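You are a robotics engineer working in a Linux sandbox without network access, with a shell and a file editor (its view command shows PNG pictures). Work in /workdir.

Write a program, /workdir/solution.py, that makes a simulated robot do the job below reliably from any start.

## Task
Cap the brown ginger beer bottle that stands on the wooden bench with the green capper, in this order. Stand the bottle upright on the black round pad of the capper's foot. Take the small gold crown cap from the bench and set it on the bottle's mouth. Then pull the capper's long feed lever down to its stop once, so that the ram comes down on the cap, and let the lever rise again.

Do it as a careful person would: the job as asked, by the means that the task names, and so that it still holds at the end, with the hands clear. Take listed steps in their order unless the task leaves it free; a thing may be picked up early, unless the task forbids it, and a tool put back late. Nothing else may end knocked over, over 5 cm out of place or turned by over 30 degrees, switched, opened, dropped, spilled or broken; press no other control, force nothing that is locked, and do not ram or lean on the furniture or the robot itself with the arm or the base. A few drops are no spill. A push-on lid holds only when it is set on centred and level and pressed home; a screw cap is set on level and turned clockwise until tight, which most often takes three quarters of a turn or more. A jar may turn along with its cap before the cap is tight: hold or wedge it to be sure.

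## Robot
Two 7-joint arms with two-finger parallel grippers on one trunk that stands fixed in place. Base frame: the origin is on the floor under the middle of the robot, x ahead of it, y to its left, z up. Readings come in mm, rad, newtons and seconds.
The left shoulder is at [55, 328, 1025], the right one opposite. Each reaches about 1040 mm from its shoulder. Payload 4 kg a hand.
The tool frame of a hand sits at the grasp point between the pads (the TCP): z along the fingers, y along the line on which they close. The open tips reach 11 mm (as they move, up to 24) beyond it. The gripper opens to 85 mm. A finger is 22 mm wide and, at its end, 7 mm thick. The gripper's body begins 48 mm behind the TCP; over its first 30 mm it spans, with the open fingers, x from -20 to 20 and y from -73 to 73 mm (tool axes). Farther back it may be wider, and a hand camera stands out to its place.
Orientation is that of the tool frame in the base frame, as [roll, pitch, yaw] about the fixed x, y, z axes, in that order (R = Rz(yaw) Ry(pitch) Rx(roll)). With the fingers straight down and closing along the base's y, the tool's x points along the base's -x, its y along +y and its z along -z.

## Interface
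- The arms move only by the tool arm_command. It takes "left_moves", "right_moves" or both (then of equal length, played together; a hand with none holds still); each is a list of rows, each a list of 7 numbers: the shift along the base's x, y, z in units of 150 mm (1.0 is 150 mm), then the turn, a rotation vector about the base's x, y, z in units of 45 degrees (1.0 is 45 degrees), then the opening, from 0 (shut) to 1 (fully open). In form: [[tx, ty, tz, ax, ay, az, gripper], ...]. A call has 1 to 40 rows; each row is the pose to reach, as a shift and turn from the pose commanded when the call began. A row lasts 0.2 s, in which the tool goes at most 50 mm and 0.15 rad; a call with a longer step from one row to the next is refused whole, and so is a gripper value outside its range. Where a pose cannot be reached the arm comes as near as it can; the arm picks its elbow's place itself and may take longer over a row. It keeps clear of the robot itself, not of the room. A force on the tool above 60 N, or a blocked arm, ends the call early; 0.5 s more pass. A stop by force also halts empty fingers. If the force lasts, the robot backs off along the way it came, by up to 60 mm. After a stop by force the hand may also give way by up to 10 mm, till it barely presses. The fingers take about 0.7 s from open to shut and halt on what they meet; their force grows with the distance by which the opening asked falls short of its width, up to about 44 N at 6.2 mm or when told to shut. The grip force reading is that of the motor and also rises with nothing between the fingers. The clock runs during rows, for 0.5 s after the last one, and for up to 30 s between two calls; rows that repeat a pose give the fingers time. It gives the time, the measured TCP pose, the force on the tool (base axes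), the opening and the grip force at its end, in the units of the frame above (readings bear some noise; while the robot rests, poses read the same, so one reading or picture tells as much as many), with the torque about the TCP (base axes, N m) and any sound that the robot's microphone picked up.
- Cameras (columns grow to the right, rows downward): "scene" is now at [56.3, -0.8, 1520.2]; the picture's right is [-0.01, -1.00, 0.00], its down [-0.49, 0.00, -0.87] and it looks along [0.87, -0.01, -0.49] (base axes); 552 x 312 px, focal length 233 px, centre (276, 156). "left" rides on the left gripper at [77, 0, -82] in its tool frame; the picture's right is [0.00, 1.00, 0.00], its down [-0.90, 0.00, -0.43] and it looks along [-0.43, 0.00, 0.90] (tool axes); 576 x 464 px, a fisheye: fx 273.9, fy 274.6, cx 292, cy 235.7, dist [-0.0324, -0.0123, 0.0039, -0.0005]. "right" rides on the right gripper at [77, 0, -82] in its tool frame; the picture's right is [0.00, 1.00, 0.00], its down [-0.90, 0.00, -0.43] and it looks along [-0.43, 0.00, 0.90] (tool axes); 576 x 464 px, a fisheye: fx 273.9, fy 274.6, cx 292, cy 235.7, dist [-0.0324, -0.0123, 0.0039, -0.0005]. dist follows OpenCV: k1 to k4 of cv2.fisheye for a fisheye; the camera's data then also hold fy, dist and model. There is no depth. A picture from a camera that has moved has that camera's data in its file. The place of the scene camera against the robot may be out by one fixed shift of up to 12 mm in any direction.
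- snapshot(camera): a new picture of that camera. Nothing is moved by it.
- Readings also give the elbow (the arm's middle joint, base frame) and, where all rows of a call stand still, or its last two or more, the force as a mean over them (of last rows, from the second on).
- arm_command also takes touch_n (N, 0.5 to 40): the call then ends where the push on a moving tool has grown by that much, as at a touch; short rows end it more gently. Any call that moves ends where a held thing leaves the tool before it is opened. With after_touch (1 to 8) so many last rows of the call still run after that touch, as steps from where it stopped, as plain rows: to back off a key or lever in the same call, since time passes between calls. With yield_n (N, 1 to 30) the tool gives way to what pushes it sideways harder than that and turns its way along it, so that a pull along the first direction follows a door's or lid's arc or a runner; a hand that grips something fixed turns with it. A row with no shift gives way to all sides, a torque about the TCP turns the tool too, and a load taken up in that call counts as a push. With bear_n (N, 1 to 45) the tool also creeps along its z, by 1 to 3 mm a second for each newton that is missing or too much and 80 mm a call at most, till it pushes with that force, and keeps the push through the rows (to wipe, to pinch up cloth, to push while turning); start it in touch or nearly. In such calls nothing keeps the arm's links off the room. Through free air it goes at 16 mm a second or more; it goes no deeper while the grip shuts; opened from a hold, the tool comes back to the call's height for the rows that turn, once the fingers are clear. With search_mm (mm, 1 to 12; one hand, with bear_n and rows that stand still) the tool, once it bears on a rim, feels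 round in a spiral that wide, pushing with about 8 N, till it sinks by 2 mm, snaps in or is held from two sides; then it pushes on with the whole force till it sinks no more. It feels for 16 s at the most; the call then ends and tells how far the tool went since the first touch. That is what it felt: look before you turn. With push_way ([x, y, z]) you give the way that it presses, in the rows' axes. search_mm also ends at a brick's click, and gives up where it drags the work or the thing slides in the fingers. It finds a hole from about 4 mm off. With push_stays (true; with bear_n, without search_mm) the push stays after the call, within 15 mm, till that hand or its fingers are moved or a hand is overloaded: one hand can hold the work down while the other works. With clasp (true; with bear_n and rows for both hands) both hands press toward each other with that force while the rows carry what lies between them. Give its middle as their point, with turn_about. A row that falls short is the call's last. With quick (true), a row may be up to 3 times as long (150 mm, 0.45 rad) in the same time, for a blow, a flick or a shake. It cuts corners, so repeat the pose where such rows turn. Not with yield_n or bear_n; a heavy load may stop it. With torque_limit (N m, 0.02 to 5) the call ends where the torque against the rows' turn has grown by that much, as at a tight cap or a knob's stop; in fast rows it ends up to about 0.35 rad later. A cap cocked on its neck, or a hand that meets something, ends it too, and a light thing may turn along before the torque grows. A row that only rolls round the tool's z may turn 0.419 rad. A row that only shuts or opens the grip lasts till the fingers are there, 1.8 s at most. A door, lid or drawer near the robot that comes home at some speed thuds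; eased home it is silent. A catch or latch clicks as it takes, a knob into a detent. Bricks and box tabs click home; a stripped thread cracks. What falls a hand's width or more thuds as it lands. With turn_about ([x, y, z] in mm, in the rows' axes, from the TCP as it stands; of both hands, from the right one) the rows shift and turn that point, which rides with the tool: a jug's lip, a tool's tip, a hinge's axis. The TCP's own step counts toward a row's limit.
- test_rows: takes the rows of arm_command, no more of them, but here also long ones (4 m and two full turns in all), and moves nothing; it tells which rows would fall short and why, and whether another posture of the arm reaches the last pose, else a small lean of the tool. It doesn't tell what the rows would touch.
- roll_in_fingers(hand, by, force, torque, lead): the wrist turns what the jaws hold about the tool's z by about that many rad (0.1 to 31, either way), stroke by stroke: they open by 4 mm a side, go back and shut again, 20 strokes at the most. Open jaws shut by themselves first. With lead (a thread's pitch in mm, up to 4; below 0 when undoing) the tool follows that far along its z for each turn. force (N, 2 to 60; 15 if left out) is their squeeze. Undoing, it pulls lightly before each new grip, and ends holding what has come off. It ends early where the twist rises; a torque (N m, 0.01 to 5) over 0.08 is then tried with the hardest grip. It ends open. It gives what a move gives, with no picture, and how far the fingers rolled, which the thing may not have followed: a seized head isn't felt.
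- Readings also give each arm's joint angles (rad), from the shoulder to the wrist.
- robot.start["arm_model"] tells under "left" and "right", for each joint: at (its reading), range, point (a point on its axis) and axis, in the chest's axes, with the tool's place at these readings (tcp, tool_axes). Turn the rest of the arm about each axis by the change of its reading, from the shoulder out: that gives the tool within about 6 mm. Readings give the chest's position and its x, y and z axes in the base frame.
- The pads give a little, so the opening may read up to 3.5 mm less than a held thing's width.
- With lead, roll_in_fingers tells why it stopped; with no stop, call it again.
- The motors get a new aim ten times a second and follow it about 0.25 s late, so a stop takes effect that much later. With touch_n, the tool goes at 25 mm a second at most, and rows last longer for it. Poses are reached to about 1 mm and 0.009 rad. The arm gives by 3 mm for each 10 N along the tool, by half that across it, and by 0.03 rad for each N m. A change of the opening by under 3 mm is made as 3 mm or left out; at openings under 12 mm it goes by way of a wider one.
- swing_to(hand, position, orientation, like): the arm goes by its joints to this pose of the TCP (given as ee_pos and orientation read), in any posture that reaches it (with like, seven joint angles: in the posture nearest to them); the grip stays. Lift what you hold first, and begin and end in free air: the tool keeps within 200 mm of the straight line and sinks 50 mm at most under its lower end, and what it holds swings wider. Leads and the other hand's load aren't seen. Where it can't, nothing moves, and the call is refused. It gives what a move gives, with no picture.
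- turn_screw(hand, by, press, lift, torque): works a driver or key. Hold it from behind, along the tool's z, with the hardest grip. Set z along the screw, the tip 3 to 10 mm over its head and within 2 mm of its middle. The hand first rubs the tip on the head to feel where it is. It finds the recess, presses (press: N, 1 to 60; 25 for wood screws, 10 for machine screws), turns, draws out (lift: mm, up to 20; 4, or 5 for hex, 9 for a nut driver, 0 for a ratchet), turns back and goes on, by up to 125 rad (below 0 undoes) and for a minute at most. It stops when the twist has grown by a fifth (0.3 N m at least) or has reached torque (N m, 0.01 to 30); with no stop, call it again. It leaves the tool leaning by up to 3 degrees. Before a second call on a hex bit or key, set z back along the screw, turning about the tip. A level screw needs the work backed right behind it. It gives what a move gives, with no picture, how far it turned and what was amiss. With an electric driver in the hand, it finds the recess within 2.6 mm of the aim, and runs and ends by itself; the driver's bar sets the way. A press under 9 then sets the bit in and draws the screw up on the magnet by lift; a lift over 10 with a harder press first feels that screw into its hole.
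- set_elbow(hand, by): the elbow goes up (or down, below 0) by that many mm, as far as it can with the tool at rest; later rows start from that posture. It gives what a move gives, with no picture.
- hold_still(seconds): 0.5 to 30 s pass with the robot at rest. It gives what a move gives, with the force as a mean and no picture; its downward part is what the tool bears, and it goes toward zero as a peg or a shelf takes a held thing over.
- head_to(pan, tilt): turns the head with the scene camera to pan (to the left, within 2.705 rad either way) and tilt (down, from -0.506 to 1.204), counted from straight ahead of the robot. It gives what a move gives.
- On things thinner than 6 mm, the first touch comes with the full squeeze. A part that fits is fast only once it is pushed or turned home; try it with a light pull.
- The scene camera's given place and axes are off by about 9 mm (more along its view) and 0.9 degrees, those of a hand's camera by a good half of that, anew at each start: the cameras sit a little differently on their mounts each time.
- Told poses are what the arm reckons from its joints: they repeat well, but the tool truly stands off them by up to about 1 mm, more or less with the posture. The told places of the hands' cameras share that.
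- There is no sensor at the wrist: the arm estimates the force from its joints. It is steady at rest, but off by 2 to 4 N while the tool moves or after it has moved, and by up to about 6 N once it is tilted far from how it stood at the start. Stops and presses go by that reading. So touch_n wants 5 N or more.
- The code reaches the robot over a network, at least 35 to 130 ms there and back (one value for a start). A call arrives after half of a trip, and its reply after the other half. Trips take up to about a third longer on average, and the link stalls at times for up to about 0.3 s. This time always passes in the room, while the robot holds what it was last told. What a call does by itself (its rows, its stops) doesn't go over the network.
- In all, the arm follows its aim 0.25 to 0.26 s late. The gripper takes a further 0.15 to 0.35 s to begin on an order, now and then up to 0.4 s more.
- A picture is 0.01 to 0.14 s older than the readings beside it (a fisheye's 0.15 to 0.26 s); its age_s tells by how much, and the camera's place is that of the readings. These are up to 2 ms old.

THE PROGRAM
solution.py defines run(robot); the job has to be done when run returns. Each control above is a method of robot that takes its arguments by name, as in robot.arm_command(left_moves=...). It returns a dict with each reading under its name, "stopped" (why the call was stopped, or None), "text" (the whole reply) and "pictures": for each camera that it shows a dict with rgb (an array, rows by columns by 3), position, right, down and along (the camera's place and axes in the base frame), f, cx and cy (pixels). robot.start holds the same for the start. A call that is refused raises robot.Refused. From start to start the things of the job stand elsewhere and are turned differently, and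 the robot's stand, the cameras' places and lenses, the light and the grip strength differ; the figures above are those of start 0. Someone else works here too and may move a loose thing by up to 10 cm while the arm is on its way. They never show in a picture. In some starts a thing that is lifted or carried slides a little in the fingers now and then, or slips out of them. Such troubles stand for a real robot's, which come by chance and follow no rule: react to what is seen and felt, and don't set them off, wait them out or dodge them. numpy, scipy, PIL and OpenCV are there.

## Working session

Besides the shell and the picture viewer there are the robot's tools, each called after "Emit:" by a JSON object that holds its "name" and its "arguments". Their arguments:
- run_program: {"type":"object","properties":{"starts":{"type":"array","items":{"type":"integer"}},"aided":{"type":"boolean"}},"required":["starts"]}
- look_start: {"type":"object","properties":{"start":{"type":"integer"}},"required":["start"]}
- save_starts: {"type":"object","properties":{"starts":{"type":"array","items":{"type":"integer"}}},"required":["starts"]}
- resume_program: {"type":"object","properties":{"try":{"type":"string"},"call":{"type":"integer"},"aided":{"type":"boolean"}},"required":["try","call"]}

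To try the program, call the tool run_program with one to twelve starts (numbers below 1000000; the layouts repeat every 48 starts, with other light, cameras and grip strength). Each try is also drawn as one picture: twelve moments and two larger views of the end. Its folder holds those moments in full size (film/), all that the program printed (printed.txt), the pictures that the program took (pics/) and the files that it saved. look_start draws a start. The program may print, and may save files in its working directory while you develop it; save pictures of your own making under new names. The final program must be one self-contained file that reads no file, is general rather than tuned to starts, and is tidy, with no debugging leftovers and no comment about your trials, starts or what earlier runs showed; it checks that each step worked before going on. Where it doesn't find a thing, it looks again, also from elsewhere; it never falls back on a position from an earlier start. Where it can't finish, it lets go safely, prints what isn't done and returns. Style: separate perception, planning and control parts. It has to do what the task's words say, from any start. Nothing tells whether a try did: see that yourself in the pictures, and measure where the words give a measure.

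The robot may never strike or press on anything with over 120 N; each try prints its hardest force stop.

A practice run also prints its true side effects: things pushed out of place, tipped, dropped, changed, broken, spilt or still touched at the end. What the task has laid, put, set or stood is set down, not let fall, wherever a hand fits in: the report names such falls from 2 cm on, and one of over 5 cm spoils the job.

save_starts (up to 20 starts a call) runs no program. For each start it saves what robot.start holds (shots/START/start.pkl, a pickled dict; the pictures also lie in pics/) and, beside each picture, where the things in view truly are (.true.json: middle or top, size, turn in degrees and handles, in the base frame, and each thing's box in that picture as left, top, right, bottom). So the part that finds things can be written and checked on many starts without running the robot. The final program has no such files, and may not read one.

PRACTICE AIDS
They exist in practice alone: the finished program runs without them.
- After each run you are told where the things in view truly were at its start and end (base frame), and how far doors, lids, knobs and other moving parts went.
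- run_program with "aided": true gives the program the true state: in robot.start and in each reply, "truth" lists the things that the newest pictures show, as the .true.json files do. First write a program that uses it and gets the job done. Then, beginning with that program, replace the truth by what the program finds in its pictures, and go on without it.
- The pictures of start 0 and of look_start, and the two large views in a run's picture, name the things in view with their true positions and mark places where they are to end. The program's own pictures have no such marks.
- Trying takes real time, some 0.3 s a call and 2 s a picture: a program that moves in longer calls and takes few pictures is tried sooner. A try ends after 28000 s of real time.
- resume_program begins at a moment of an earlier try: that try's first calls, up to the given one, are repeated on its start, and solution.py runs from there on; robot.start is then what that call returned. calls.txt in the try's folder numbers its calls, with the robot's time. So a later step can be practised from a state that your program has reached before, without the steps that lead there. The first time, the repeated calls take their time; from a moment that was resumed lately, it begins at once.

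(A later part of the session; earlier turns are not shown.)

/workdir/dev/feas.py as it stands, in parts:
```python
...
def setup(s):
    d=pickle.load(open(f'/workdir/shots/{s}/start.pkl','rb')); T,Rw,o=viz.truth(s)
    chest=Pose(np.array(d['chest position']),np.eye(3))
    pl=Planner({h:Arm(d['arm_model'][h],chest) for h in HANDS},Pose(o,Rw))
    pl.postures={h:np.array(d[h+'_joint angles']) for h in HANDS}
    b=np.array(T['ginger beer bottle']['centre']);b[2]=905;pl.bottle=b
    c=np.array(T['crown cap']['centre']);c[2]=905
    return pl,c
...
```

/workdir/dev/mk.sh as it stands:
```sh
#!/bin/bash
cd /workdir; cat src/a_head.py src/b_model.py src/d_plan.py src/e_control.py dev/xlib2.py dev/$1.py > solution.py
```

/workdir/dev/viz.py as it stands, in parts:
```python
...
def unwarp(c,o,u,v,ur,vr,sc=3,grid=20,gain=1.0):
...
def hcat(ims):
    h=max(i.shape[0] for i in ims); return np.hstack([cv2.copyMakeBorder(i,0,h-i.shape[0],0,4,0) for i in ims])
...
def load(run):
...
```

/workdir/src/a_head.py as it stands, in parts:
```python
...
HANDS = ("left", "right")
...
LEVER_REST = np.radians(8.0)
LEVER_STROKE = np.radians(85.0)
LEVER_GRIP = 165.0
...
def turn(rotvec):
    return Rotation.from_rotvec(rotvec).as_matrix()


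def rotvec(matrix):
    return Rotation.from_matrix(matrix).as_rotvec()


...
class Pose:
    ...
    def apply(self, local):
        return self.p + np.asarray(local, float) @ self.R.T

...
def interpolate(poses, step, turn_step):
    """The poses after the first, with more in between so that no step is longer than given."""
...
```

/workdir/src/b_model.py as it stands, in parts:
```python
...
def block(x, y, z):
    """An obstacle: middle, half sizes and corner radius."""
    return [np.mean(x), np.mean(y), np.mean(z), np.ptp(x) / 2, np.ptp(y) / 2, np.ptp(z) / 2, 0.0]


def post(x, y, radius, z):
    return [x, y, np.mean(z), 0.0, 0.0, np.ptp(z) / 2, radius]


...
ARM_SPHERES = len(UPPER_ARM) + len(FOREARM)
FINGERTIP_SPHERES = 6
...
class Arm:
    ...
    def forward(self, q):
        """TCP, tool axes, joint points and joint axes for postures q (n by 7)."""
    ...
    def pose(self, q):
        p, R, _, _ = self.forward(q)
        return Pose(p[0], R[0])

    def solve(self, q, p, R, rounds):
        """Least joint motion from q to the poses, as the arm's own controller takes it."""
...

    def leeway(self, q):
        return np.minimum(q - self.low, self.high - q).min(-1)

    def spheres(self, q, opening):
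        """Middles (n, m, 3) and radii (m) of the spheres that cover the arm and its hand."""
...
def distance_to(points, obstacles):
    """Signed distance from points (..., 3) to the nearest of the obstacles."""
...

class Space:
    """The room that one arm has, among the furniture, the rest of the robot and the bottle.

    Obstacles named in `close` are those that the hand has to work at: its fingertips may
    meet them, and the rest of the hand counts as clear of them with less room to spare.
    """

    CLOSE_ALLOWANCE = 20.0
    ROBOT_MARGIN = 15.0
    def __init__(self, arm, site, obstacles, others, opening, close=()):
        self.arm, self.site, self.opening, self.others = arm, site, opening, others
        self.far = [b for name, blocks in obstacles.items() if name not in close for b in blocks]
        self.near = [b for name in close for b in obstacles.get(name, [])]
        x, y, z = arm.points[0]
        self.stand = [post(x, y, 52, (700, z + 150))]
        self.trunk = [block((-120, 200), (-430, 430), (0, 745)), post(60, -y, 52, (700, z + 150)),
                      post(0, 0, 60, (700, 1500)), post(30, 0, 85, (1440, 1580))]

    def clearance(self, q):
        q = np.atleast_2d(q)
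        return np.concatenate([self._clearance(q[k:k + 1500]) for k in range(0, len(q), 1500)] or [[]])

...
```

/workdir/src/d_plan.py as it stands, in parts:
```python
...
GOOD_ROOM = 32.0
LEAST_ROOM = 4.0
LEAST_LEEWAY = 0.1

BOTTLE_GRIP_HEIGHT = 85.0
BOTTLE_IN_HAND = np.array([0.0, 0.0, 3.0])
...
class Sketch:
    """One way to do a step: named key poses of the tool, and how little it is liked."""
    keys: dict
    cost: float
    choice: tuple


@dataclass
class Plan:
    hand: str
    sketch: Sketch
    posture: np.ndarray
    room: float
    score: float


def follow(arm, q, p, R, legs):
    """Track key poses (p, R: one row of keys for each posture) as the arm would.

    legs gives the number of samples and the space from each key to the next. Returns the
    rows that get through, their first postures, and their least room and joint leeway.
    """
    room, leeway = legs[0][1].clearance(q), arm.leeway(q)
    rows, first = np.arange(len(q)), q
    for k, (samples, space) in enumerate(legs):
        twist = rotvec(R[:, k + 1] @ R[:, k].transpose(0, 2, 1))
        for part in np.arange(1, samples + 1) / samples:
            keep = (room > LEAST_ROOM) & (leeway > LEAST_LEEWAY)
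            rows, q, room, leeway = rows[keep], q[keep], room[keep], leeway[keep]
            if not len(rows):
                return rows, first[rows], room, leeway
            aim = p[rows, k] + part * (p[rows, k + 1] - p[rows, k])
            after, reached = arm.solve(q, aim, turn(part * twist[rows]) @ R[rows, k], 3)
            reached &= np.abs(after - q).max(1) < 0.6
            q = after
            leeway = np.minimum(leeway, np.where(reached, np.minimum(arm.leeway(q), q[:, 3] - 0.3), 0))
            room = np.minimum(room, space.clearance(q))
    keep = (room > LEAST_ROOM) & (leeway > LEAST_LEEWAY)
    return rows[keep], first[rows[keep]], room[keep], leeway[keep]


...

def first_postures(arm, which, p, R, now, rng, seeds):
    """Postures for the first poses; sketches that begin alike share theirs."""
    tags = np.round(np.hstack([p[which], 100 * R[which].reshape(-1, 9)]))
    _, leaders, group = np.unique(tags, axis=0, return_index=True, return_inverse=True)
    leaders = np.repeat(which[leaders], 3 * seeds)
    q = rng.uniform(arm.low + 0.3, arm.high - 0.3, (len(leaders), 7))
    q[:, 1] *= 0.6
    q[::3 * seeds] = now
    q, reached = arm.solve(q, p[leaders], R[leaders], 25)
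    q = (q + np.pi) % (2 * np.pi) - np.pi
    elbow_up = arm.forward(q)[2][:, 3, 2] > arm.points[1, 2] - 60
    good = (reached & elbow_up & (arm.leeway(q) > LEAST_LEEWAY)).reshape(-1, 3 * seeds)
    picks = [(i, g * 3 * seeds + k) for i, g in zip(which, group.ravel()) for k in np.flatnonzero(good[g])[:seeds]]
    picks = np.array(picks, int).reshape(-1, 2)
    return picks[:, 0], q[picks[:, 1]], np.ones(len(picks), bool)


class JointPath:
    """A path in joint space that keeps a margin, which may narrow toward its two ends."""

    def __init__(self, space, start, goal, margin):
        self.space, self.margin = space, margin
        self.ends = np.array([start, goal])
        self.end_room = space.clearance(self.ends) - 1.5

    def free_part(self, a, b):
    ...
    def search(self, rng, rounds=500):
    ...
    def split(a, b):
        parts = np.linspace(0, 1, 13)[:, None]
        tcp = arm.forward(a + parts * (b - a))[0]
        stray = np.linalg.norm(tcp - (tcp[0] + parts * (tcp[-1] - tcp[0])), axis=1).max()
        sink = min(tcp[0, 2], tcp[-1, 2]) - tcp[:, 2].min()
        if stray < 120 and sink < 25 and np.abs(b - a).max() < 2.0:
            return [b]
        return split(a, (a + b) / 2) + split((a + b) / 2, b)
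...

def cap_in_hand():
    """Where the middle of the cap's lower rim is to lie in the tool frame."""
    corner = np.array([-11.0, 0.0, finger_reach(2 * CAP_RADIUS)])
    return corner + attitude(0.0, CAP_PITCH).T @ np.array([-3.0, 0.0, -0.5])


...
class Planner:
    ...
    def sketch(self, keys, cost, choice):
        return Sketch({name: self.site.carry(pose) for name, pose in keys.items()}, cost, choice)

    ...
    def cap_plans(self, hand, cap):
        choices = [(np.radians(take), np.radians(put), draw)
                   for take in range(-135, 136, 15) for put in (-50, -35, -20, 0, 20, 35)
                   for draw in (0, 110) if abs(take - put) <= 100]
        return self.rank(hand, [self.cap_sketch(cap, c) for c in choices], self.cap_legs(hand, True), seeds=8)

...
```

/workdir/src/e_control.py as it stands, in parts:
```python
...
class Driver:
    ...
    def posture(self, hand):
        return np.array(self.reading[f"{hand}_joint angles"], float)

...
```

View /workdir/runs/009_start11/pics/007_left.png

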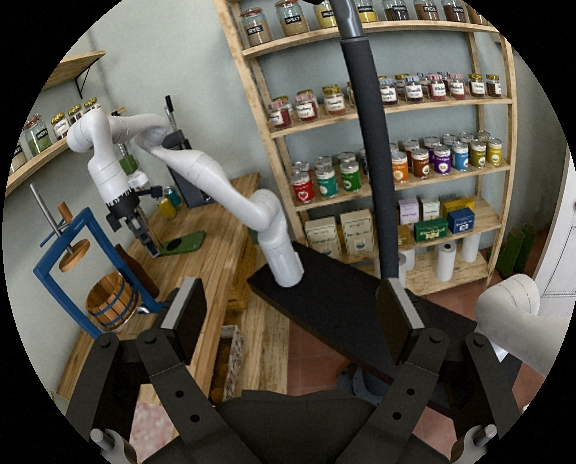

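View /workdir/runs/005_start2/film.png

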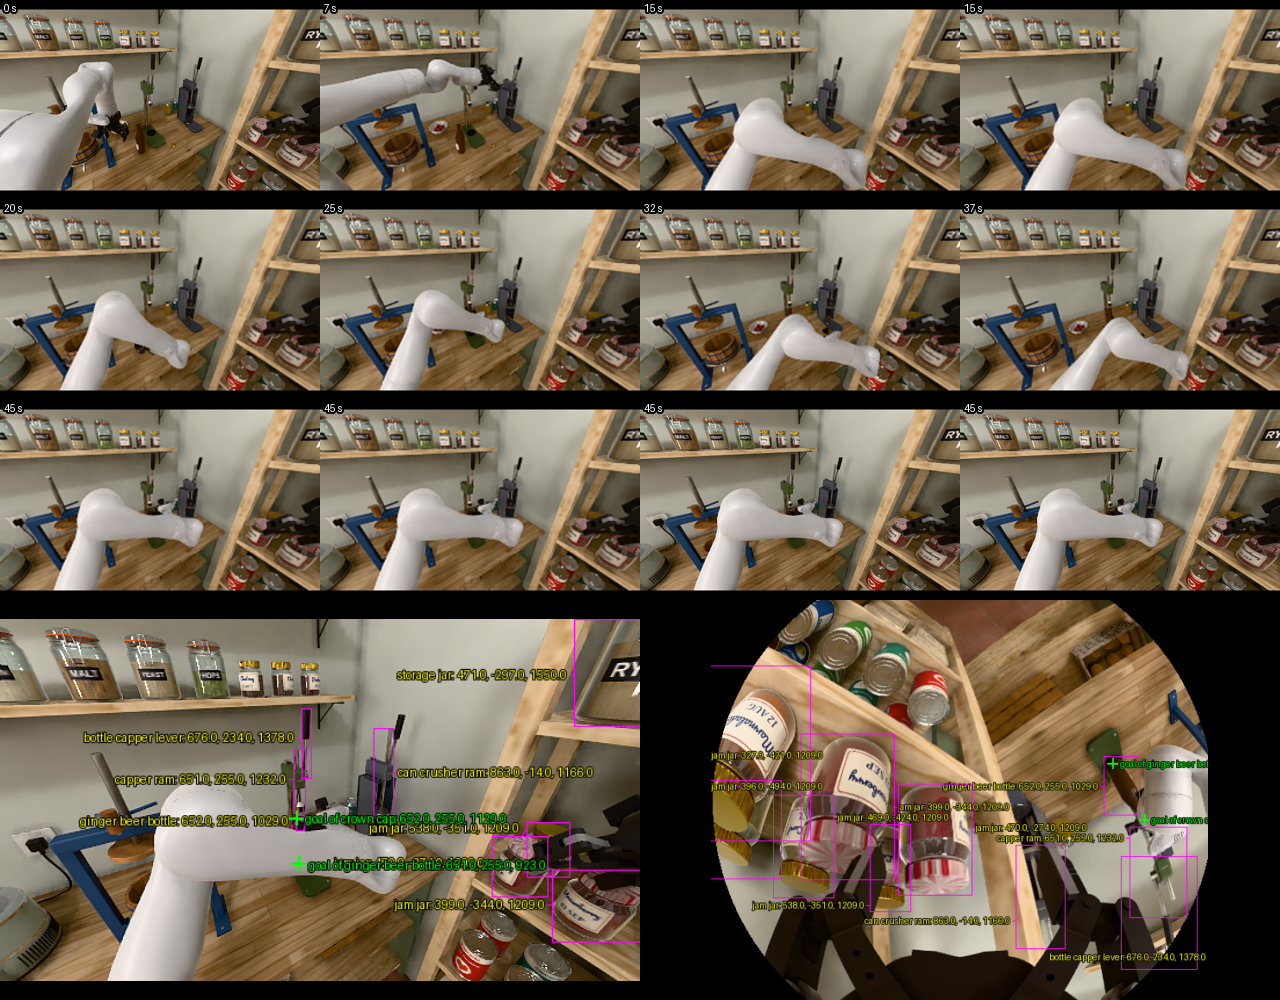

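```bash
cd /workdir/dev; cat > /tmp/m.py <<'E'
import sys; sys.path.insert(0,'/workdir/dev')
from viz import *
Rw,o,log=pickle.load(open('/workdir/runs/009_start11/log.pkl','rb'))
c=[r for t,r in log if 'left' in r.get('pictures',{})][-1]['pictures']['left']
print(c['position'],c['along'])
a=unwarp(c,[0,0,0],[0.55,-0.83,0],[0,0,1],(-200,200),(650,1700),sc=0.8,grid=50)
b=unwarp(c,[0,0,745],[0,-1,0],[1,0,0],(-550,550),(-300,400),sc=0.8,grid=50)
cv2.imwrite('/workdir/pics/mast.png',hcat([a,b]))
E
python3 /tmp/m.py
```

```text
[ 367.2  277.5 1384.4] [-0.42 -0.7  -0.57]
```

View /workdir/pics/mast.png

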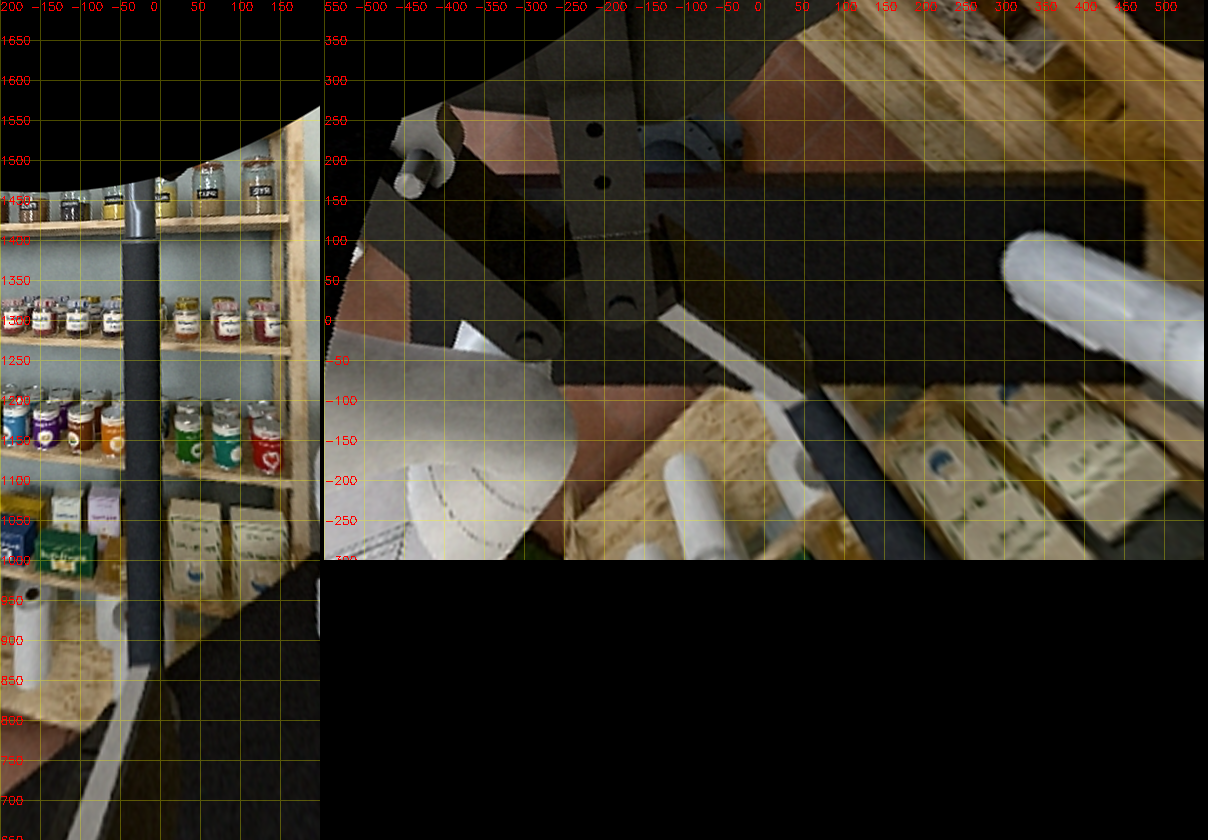

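```bash
cd /workdir; python3 - <<'E'
import re
p='src/b_model.py'; s=open(p).read()
s=s.replace("""[block((-120, 200), (-430, 430), (0, 745)), post(60, -y, 52, (700, z + 150)),
                      post(0, 0, 60, (700, 1500)), post(30, 0, 85, (1440, 1580))]""","""[block((-90, 190), (-475, 475), (0, 745)), post(x, -y, 52, (700, z + 150)),
                      post(-40, 0, 28, (700, 1500)), post(5, 0, 80, (1460, 1580))]""")
open(p,'w').write(s)
p='src/a_head.py'; s=open(p).read()
s=s.replace("LEVER_STROKE = np.radians(85.0)","LEVER_STROKE = np.radians(62.0)")
open(p,'w').write(s)
E
cd dev; (python3 feas.py $(seq 0 17) > /tmp/f1.txt &  python3 feas.py $(seq 18 35) > /tmp/f2.txt; wait); cat /tmp/f1.txt /tmp/f2.txt | python3 -c "
import sys,re
L=sys.stdin.read().splitlines()
for i in range(0,len(L),4):
    f=lambda l:' '.join((re.search(r'room +([\d.]+)',p).group(1) if 'room' in p else '--').rjust(5) for p in l.split('|'))
    print(re.sub(r'array|[\[\]()]|, dtype=float32|\.','',L[i]).ljust(62),'B',f(L[i+1]),' C',f(L[i+2]),' L',f(L[i+3]))
"
```

```text
0 bot -128  -87 cap  -64 -204 start clear 24, 11               B  31.9  33.5  C  26.6  26.6  L  62.6  41.3
1 bot -179  271 cap  -28 -188 start clear 68, 41               B  32.6  18.0  C  17.7  19.7  L  40.5  37.7
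2 bot -95 120 cap -174  -86 start clear 23, 11                 B  33.5  33.5  C  26.6  26.6  L  49.9  48.9
3 bot -176  121 cap -175 -205 start clear 52, 11               B  33.5  33.5  C  26.6  26.6  L  54.1  36.9
4 bot -204  225 cap -240   78 start clear 6, 11                B  29.2  33.8  C  26.6  26.6  L  49.9  42.5
5 bot -174  105 cap -238   -3 start clear 23, 11               B  33.5  33.5  C  26.6  26.6  L  44.9  47.1
6 bot  3 76 cap -233 -385 start clear 21, 14                   B  32.8  33.5  C  17.1  17.1  L  55.3  56.3
7 bot -195   83 cap  -95 -210 start clear 53, 10               B  33.5  33.5  C  26.6  26.6  L  62.6  31.6
8 bot -128  220 cap  -62 -235 start clear 44, 11               B  33.5  33.5  C  26.6  22.7  L  62.6  31.9
9 bot -123  171 cap   10 -191 start clear 24, 11               B  33.8  33.5  C  26.6  26.6  L  61.4  42.5
10 bot -230  286 cap -229   87 start clear 68, 42              B  18.0  33.5  C  22.5  22.5  L    --  45.1
11 bot   1 243 cap -160 -239 start clear 146, 33               B    --  12.1  C    --   7.1  L    --  62.6
12 bot -202  304 cap -160 -268 start clear 69, 42              B  21.1  18.0  C    --    --  L  41.0  45.0
13 bot -177  209 cap -185 -228 start clear -33, 11             B  33.8  33.5  C  26.6  26.6  L  49.9  52.7
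14 bot -90 111 cap -233 -183 start clear 52, 11                B  33.5  33.5  C  26.6  26.6  L  62.6  42.9
15 bot -42 170 cap -103 -176 start clear 24, 11                B  33.5  33.5  C  26.6  26.6  L  62.6  47.7
16 bot -215  255 cap -214 -153 start clear 10, 11              B  33.5  33.5  C  26.6  26.6  L  48.8  56.3
17 bot -125  179 cap -219    0 start clear 23, 11              B  33.8  32.8  C  26.6  26.6  L  49.9  48.9
18 bot -229   24 cap -145  -66 start clear 21, 15              B  33.5  33.5  C  26.6  26.6  L  62.6  37.9
19 bot -185  211 cap   15 -163 start clear 11, 11              B  33.5  33.5  C  26.6  26.6  L  62.6  49.6
20 bot -176  196 cap -185   79 start clear 21, 14              B  33.8  33.5  C  26.6  26.6  L  62.6  56.3
21 bot  -9 184 cap -152   28 start clear 68, 42                B  33.5  16.5  C  26.6  22.5  L  45.1  61.0
22 bot -210  120 cap -204    1 start clear 68, 42              B  33.8  17.5  C  26.6  22.5  L  47.7  45.0
23 bot -177  202 cap -214  -18 start clear -2, 11              B  33.5  33.5  C  26.6  26.6  L  60.7  42.4
24 bot -23 255 cap  -16 -186 start clear 23, 11                B    --    --  C  26.6  26.6  L  41.0  40.0
25 bot -188  140 cap -113 -253 start clear 24, 11              B  33.5  33.5  C  10.8  10.8  L  46.7  42.6
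26 bot -102  141 cap    8 -168 start clear 23, 11              B  33.5  33.5  C  26.6  26.6  L  61.5  42.6
27 bot -182  267 cap -237 -260 start clear 51, 4               B  33.5  33.5  C  26.6  26.6  L  32.9    --
28 bot -215  286 cap   6 110 start clear 24, 10                B  33.5  33.5  C  22.6  26.6  L  46.5  28.8
29 bot -65 157 cap  25 -67 start clear 24, 11                  B  33.5  33.5  C   4.9   6.9  L  49.8  47.1
30 bot -223   29 cap -204 -103 start clear 24, 11              B  33.5  33.5  C  26.6  26.6  L  44.8  47.1
31 bot -178  164 cap -202 -235 start clear 23, 11              B  10.0  33.5  C  26.6  26.6  L  49.9  41.3
32 bot -235   57 cap -111   77 start clear 23, 11              B  33.8  22.1  C  16.8  26.6  L  62.6  42.5
33 bot -46 122 cap  -21 -259 start clear 59, 11                B  33.5  33.5  C   5.2    --  L  62.6  56.3
34 bot  16 108 cap -143 -184 start clear 24, 11                B  33.5  33.5  C  26.6  26.6  L  49.8  47.3
35 bot -119  218 cap -194   46 start clear 23, 11              B  33.5  33.5  C  26.6  26.6  L  46.6  52.7
```

```bash
cd /workdir; cp -r src src_v1; python3 - <<'E'
p='src/d_plan.py'; s=open(p).read()
a=s.index('class JointPath:'); b=s.index('def cap_in_hand')
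new='''class Router:
    """A tree of the ways that one arm can take from its present posture.

    The arm answers any motion of its tool with the least motion of its joints. So along each
    branch the tool goes as on a straight line in joint space, and the joints are tracked the
    way the arm will move them.
    """

    WISHED_ROOM = 55.0
    NEEDED_ROOM = 16.0

    def __init__(self, space, start, rng):
        self.space, self.arm, self.rng = space, space.arm, rng
        self.trails = [start[None]]
        self.nodes, self.costs, self.rooms = start[None], np.zeros(1), space.clearance(start)

    def grow(self, sources, targets, goals=False):
        """Add branches from the source nodes toward the targets.

        Returns for each its new node (or -1) and whether the tool got there.
        """
        first, n = self.nodes[sources], len(sources)
        q, room, cost = first.copy(), self.rooms[sources], self.costs[sources]
        span, part = np.abs(targets - first).max(1) + 1e-9, np.zeros(n)
        end_room = self.space.clearance(targets) - 4 if goals else np.full(n, np.inf)
        steps, alive = [[] for _ in range(n)], np.arange(n)
        while len(alive):
            stride = np.clip(room[alive] / 800, 0.02, 0.08)
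            ahead = np.minimum(1, part[alive] + stride / span[alive])
            p, R, _, _ = self.arm.forward(first[alive] + ahead[:, None] * (targets - first)[alive])
            after, fine = self.arm.solve(q[alive], p, R, 2)
            moved, free = np.abs(after - q[alive]).max(1), self.space.clearance(after)
            needed = np.minimum(self.rooms[0] - 1.5 + 40 * np.linalg.norm(after - self.nodes[0], axis=1),
                                end_room[alive] + 40 * (1 - ahead) * span[alive])
            fine &= free >= np.minimum(needed, self.NEEDED_ROOM)
            fine &= (moved < 1.7 * stride) & (self.arm.ease(after) > np.minimum(LEAST_LEEWAY, self.arm.ease(q[alive])))
            alive = alive[fine]
            q[alive], room[alive], part[alive] = after[fine], free[fine], ahead[fine]
            cost[alive] += moved[fine] * (1 + (np.maximum(self.WISHED_ROOM - free[fine], 0) / 9) ** 2)
            for i in alive:
                steps[i].append(q[i].copy())
            alive = alive[part[alive] < 1]
        kept = np.array([len(s) > 3 for s in steps]) & (room > self.NEEDED_ROOM + 6) | (part >= 1)
        new = np.where(kept, len(self.nodes) + np.cumsum(kept) - 1, -1)
        self.trails += [np.vstack([self.trails[sources[i]], *steps[i]]) for i in np.flatnonzero(kept)]
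        self.nodes = np.vstack([self.nodes, q[kept]])
        self.costs, self.rooms = np.append(self.costs, cost[kept]), np.append(self.rooms, room[kept])
        return new, part >= 1

    def explore(self, goals, count):
        """Branch out at random, mostly on the way to the goals. Returns the new nodes."""
        rng = self.rng
        a = self.nodes[rng.integers(len(self.nodes), size=count) * (rng.random(count) < 0.6)]
        b = goals[rng.integers(len(goals), size=count)]
        share = rng.random((count, 1)) * (rng.random((count, 1)) < 0.7)
        targets = a + share * (b - a) + rng.choice([0.25, 0.5, 0.9], (count, 1)) * rng.normal(size=(count, 7))
        targets = np.clip(targets, self.arm.low + 0.25, self.arm.high - 0.25)
        apart = np.abs(targets[:, None] - self.nodes).max(2)
        new, _ = self.grow(np.argmin(2 * apart + 0.5 * self.costs, axis=1), targets)
        return new[new >= 0]

    def arrivals(self, goals, count=110):
        """Round by round, the nodes at which the tool has come to a goal's pose, and those goals."""
        sources, which = np.zeros(len(goals), int), np.arange(len(goals))
        while True:
            new, there = self.grow(sources, goals[which], goals=True)
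            yield new[there], which[there]
            fresh = self.explore(goals, count)
            sources = self.rng.choice(fresh, count) if len(fresh) else np.zeros(count, int)
            apart = np.abs(self.nodes[sources, None] - goals).max(2)
            which = np.argmin(apart + 1.5 * self.rng.random(apart.shape), axis=1)


def route(space, now, plans, legs, rng, rounds=12):
    """The best of the plans that the arm can get to, with the trail of postures that leads there."""
    router, best = Router(space, now, rng), None
    arrivals = router.arrivals(np.array([plan.posture for plan in plans]))
    for k, (nodes, which) in zip(range(rounds), arrivals):
        sketches = [plans[i].sketch for i in which]
        for i, room, merit in zip(*appraise(space.arm, sketches, router.nodes[nodes], legs)):
            score = merit - 0.6 * router.costs[nodes[i]]
            if best is None or score > best.score:
                best = Plan(plans[0].hand, sketches[i], router.nodes[nodes[i]], room, score, router.trails[nodes[i]])
        if best and best.score > plans[0].score - 2.5 * k:
            break
    return best


'''
s=s[:a]+new+s[b:]
s=s.replace("""    score: float

""","""    score: float
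    trail: np.ndarray = None

""",1)
a=s.index('def follow('); b=s.index('def first_postures')
new='''def appraise(arm, sketches, q, legs):
    """Track each sketch from its first posture in q, as the arm would.

    legs gives the number of samples and the space from each key to the next. Returns the
    indices of the sketches that get through, their least room and their merit.
    """
    rows = np.arange(len(sketches))
    if not len(rows):
        return rows, rows, rows
    p = np.array([[key.p for key in s.keys.values()] for s in sketches])
    R = np.array([[key.R for key in s.keys.values()] for s in sketches])
    room, ease = legs[0][1].clearance(q), arm.ease(q)
    for k, (samples, space) in enumerate(legs):
        twist = rotvec(R[:, k + 1] @ R[:, k].transpose(0, 2, 1))
        for part in np.arange(1, samples + 1) / samples:
            aim = p[rows, k] + part * (p[rows, k + 1] - p[rows, k])
            after, reached = arm.solve(q, aim, turn(part * twist[rows]) @ R[rows, k], 3)
            reached &= np.abs(after - q).max(1) < 0.6
            room, ease = np.minimum(room, space.clearance(after)), np.minimum(ease, arm.ease(after))
            keep = reached & (room > LEAST_ROOM) & (ease > LEAST_LEEWAY)
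            rows, q, room, ease = rows[keep], after[keep], room[keep], ease[keep]
            if not len(rows):
                return rows, room, room
    merit = np.minimum(room, GOOD_ROOM) + 50 * np.minimum(ease, 0.3) - [sketches[i].cost for i in rows]
    return rows, room, merit


def rank(hand, arm, sketches, legs, now, rng, seeds):
    """Plans for the sketches, best first."""
    def in_reach(sketch):
        wrists = np.array([key.p - WRIST_TO_TCP * key.R[:, 2] for key in sketch.keys.values()])
        apart = np.linalg.norm(wrists - arm.points[1], axis=1)
        return 245 < apart.min() and apart.max() < 728
    sketches = [s for s in sketches if in_reach(s)]
    if not sketches:
        return []
    which, q = first_postures(arm, [s.first for s in sketches], now, rng, seeds)
    rows, room, merit = appraise(arm, [sketches[i] for i in which], q, legs)
    score = merit - 1.5 * np.abs(q[rows] - now).max(1)
    return [Plan(hand, sketches[which[rows[i]]], q[rows[i]], room[i], score[i]) for i in np.argsort(-score)[:80]]


'''
s=s[:a]+new+s[b:]
a=s.index('def first_postures'); b=s.index('class Router')
new='''def first_postures(arm, poses, now, rng, seeds):
    """Some postures for each pose, and the index of the pose for each; like poses share theirs."""
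    p, R = np.array([pose.p for pose in poses]), np.array([pose.R for pose in poses])
    tags = np.round(np.hstack([p, 100 * R.reshape(-1, 9)]))
    _, leaders, group = np.unique(tags, axis=0, return_index=True, return_inverse=True)
    tries = 3 * seeds
    leaders = np.repeat(leaders, tries)
    q = rng.uniform(arm.low + 0.3, arm.high - 0.3, (len(leaders), 7))
    q[:, 1] *= 0.6
    q[::tries] = now
    q, reached = arm.solve(q, p[leaders], R[leaders], 25)
    q = (q + np.pi) % (2 * np.pi) - np.pi
    elbow_up = arm.forward(q)[2][:, 3, 2] > arm.points[1, 2] - 60
    good = (reached & elbow_up & (arm.ease(q) > LEAST_LEEWAY)).reshape(-1, tries)
    picks = [(i, g * tries + k) for i, g in enumerate(group.ravel()) for k in np.flatnonzero(good[g])[:seeds]]
    picks = np.array(picks, int).reshape(-1, 2)
    return picks[:, 0], q[picks[:, 1]]


'''
s=s[:a]+new+s[b:]
s=s.replace("""    choice: tuple

""","""    choice: tuple

    @property
    def first(self):
        return next(iter(self.keys.values()))

""",1)
s=s.replace("LEAST_LEEWAY = 0.1\n","LEAST_LEEWAY = 0.1\nWRIST_TO_TCP = 310.0\n")
open(p,'w').write(s)
p='src/b_model.py'; s=open(p).read()
s=s.replace('''    def leeway(self, q):
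        return np.minimum(q - self.low, self.high - q).min(-1)
''','''    def ease(self, q):
        """How far (rad) the joints are from their limits and the elbow from being stretched."""
        return np.minimum(np.minimum(q - self.low, self.high - q).min(-1), q[..., 3] - 0.3)
''')
open(p,'w').write(s)
E
cat > dev/chain.py <<'E'
from feas import *
def run_keys(pl,h,P,legs):
    arm=pl.arms[h]; q=P.posture[None]; K=list(P.sketch.keys.values())
    for p in interpolate(K,15,0.05): q,_=arm.solve(q,p.p[None],p.R[None],2)
    return q[0]
def step(pl,name,plans,legs,opening):
    out=[]
    for h in HANDS:
        t=time.time(); P=plans(h)
        if not P: out.append(None); print(f'  {name}{h[0]} none'.ljust(46),end=''); continue
        R=route(pl.space(h,opening,alone=True),pl.postures[h],P,legs(h,True),pl.rng)
        out.append(R)
        if R: 
            cl=pl.space(h,opening,alone=True).clearance(R.trail)
            print(f'  {name}{h[0]} ideal {P[0].score:4.0f}/{P[0].room:3.0f} got {R.score:4.0f}/{R.room:3.0f} n{len(R.trail):3d} c{cl[min(12,len(cl)-1):].min():3.0f} {time.time()-t:4.1f}s'.ljust(46),end='')
        else: print(f'  {name}{h[0]} ideal {P[0].score:4.0f}/{P[0].room:3.0f} NO ROUTE {time.time()-t:4.1f}s'.ljust(46),end='')
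        if R and R.score>25: break
    print()
    out=[o for o in out if o]
    if not out: return
    R=max(out,key=lambda r:r.score); pl.postures[R.hand]=run_keys(pl,R.hand,R,legs)
for s in map(int,sys.argv[1:]):
    pl,c=setup(s); print(s,end='')
    step(pl,'B',pl.bottle_plans,pl.bottle_legs,85)
    pl.bottle=pl.site.apply([0,0,923])
    step(pl,'C',lambda h:pl.cap_plans(h,c),pl.cap_legs,48)
    step(pl,'L',pl.lever_plans,pl.lever_legs,60)
E
cd dev; export OMP_NUM_THREADS=1 OPENBLAS_NUM_THREADS=1; (python3 chain.py 0 1 2 4 6 10 > /tmp/f1.txt 2>&1 &  python3 chain.py 11 12 13 27 28 32 > /tmp/f2.txt 2>&1; wait); cat /tmp/f1.txt /tmp/f2.txt
```

```text
0  Bl ideal   45/ 32 got   44/ 34 n 51 c 66  1.0s
  Cl ideal   40/ 27 got   40/ 27 n  8 c 62  0.4s
  Ll ideal   43/ 35 got   44/ 50 n 31 c 34  0.7s
1  Bl ideal   31/ 33 got   21/ 18 n 49 c 44  1.2s  Br ideal   12/ 16 got   19/ 18 n 66 c 31  1.2s
  Cl ideal   23/ 18 got   24/ 18 n 22 c 33  0.5s  Cr ideal   19/ 20 got   18/ 20 n 56 c 29  0.5s
  Ll ideal   43/ 36 got   42/ 41 n 37 c 39  0.3s
2  Bl ideal   45/ 34 got   41/ 34 n 32 c 18  1.0s
  Cl ideal   39/ 27 got   31/ 18 n 35 c 33  0.9s
  Ll ideal   44/ 40 got   42/ 63 n 42 c 52  0.7s
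4  Bl ideal   33/ 29 got   26/ 27 n 55 c 17  1.1s
  Cl ideal   37/ 27 got   39/ 27 n 23 c 43  0.5s
  Ll ideal   43/ 50 got   42/ 63 n 37 c 50  0.7s
6  Bl ideal   43/ 33 got   42/ 34 n 72 c 20  0.9s
  Cl ideal   27/ 17 got   28/ 17 n 29 c 34  0.3s
  Ll ideal   44/ 50 got   43/ 59 n 32 c 42  0.6s
10  Bl ideal   26/ 18 got   27/ 18 n 60 c 31  0.9s
  Cl ideal   32/ 23 got   33/ 23 n  9 c 62  0.4s
  Ll none                                       Lr ideal   42/ 45 got   42/ 45 n 26 c 26  0.7s
11  Bl none                                       Br ideal   11/ 12 got    2/  5 n 99 c 27  2.1s
  Cl none                                       Cr ideal   -1/  7 got   -5/  7 n 88 c 18  0.7s
  Ll none                                       Lr ideal   41/ 62 got   36/ 45 n 53 c 17  0.8s
12  Bl ideal   30/ 21 NO ROUTE  2.5s              Br ideal   20/ 18 got   16/ 18 n 66 c 18  1.0s
  Cl none                                       Cr none                                     
  Ll ideal   41/ 41 got   40/ 41 n 40 c 32  0.4s
13  Bl ideal   35/ 34 got   31/ 31 n 66 c 30  1.1s
  Cl ideal   39/ 27 got   40/ 27 n  8 c 62  0.3s
  Ll ideal   41/ 50 got   41/ 59 n 27 c 54  0.4s
27  Bl ideal   40/ 34 got   41/ 34 n 46 c 81  0.9s
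  Cl ideal   39/ 27 got   39/ 27 n  8 c 29  0.4s
  Ll ideal   42/ 51 got   42/ 51 n 20 c 39  0.6s
28  Bl ideal   37/ 34 got   34/ 34 n 77 c 36  0.9s
  Cl ideal   36/ 27 got   38/ 27 n 33 c 43  0.4s
  Ll ideal   40/ 56 got   41/ 41 n 13 c 53  0.7s
32  Bl ideal   32/ 34 got   19/ 18 n 72 c 61  1.6s  Br ideal   41/ 34 got   23/ 18 n 58 c 43  2.6s
  Cl ideal   32/ 19 got   28/ 18 n 80 c 44  0.8s
  Ll ideal   41/ 50 got   42/ 50 n 67 c 41  0.6s
```

```bash
cd /workdir; python3 - <<'E'
p='src/b_model.py'; s=open(p).read()
a=s.index('class Space:')
s=s[:a]+'''def apart(a, a_radii, b, b_radii):
    """For each set of spheres in a, the least gap to the spheres b."""
    square = (a * a).sum(2)[:, :, None] + (b * b).sum(2)[:, None] - 2 * a @ b.transpose(0, 2, 1)
    return (np.sqrt(np.maximum(square, 0)) - a_radii[:, None] - b_radii).min((1, 2))


class Space:
    """The room that one arm has among obstacles (site frame), the other arm and its own body.

    The hand has to work at the `near` obstacles: its fingertips may meet them, and the rest
    of it counts as clear of them with less room to spare. `doubt` is how far the site may be off.
    """

    NEAR_ALLOWANCE = 20.0
    ROBOT_MARGIN = 15.0

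    def __init__(self, arm, site, far, near, other_arm, opening, doubt):
        self.arm, self.site, self.far, self.near = arm, site, far, near
        self.other_arm, self.opening, self.doubt = other_arm, opening, doubt
        x, y, z = arm.points[0]
        self.stand = [post(x, y, 52, (700, z + 150))]
        self.trunk = [block((-90, 190), (-475, 475), (0, 745)), post(x, -y, 52, (700, z + 150)),
                      post(-40, 0, 28, (700, 1500)), post(5, 0, 80, (1460, 1580))]

    def clearance(self, q):
        q = np.atleast_2d(q)
        return np.concatenate([self._clearance(q[k:k + 1500]) for k in range(0, len(q), 1500)] or [[]])

    def _clearance(self, q):
        middles, radii = self.arm.spheres(q, self.opening)
        local = self.site.local(middles)
        room = (distance_to(local, self.far) - radii).min(1)
        if self.near:
            gap = (distance_to(local, self.near) - radii)[:, :-FINGERTIP_SPHERES]
            gap[:, ARM_SPHERES:] += self.NEAR_ALLOWANCE
            room = np.minimum(room, gap.min(1))
        outer = slice(ARM_SPHERES - 2, None)
        own = [(distance_to(middles[:, 2:], self.trunk) - radii[2:]).min(1),
               (distance_to(middles[:, outer], self.stand) - radii[outer]).min(1),
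               apart(middles[:, outer], radii[outer], middles[:, :3], radii[:3])]
        if self.other_arm is not None:
            own.append(apart(middles, radii, *self.other_arm))
        return np.minimum(room - self.doubt, np.min(own, 0) - self.ROBOT_MARGIN)


'''
open(p,'w').write(s)
E
grep -n "def cap_in_hand" src/d_plan.py; python3 - <<'E'
import pickle,sys
sys.path.insert(0,'/workdir/dev')
import json
T=json.load(open('/workdir/shots/2/pics/000_scene.true.json'))
print(T.keys())
for t in T['things']:
    if any(k in t['name'] for k in ('cap','bottle','ram')): print(t)
E
```

```text
191:def cap_in_hand():
dict_keys(['time_s', 'things'])
{'name': 'ginger beer bottle', 'centre': [499.0, 272.0, 1011.0], 'size': [60.0, 60.0, 212.0], 'yaw': -165.0, 'tilt': 0, 'foot_top_z': [905.0, 1117.0], 'box': [233, 197, 252, 249]}
{'name': 'bottle capper foot', 'top': [651.0, 255.0, 923.0], 'size': [68.0, 68.0], 'yaw': -45.0}
{'name': 'crown cap', 'centre': [589.0, 71.0, 908.0], 'size': [32.0, 34.0, 7.0], 'yaw': -85.0, 'tilt': 0, 'foot_top_z': [905.0, 912.0], 'box': [296, 230, 304, 237]}
{'name': "left ginger beer bottle's neck", 'top': [499.0, 272.0, 1111.0], 'size': [36.0, 36.0], 'yaw': -165.0}
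{'name': 'bottle capper lever', 'centre': [676.0, 234.0, 1378.0], 'handles': [[671.0, 228.0, 1435.0]], 'moves': 'turns', 'axis': [0.71, -0.71, 0.0], 'pivot': [687.0, 244.0, 1277.0], 'now': -0.0, 'shut_open': [0.0, 85.0], 'box': [260, 77, 268, 137]}
{'name': 'capper ram', 'centre': [651.0, 255.0, 1232.0], 'moves': 'slides', 'axis': [0.0, 0.0, -1.0], 'now': -0.0, 'shut_open': [0.0, 50.0], 'box': [253, 112, 263, 167]}
```

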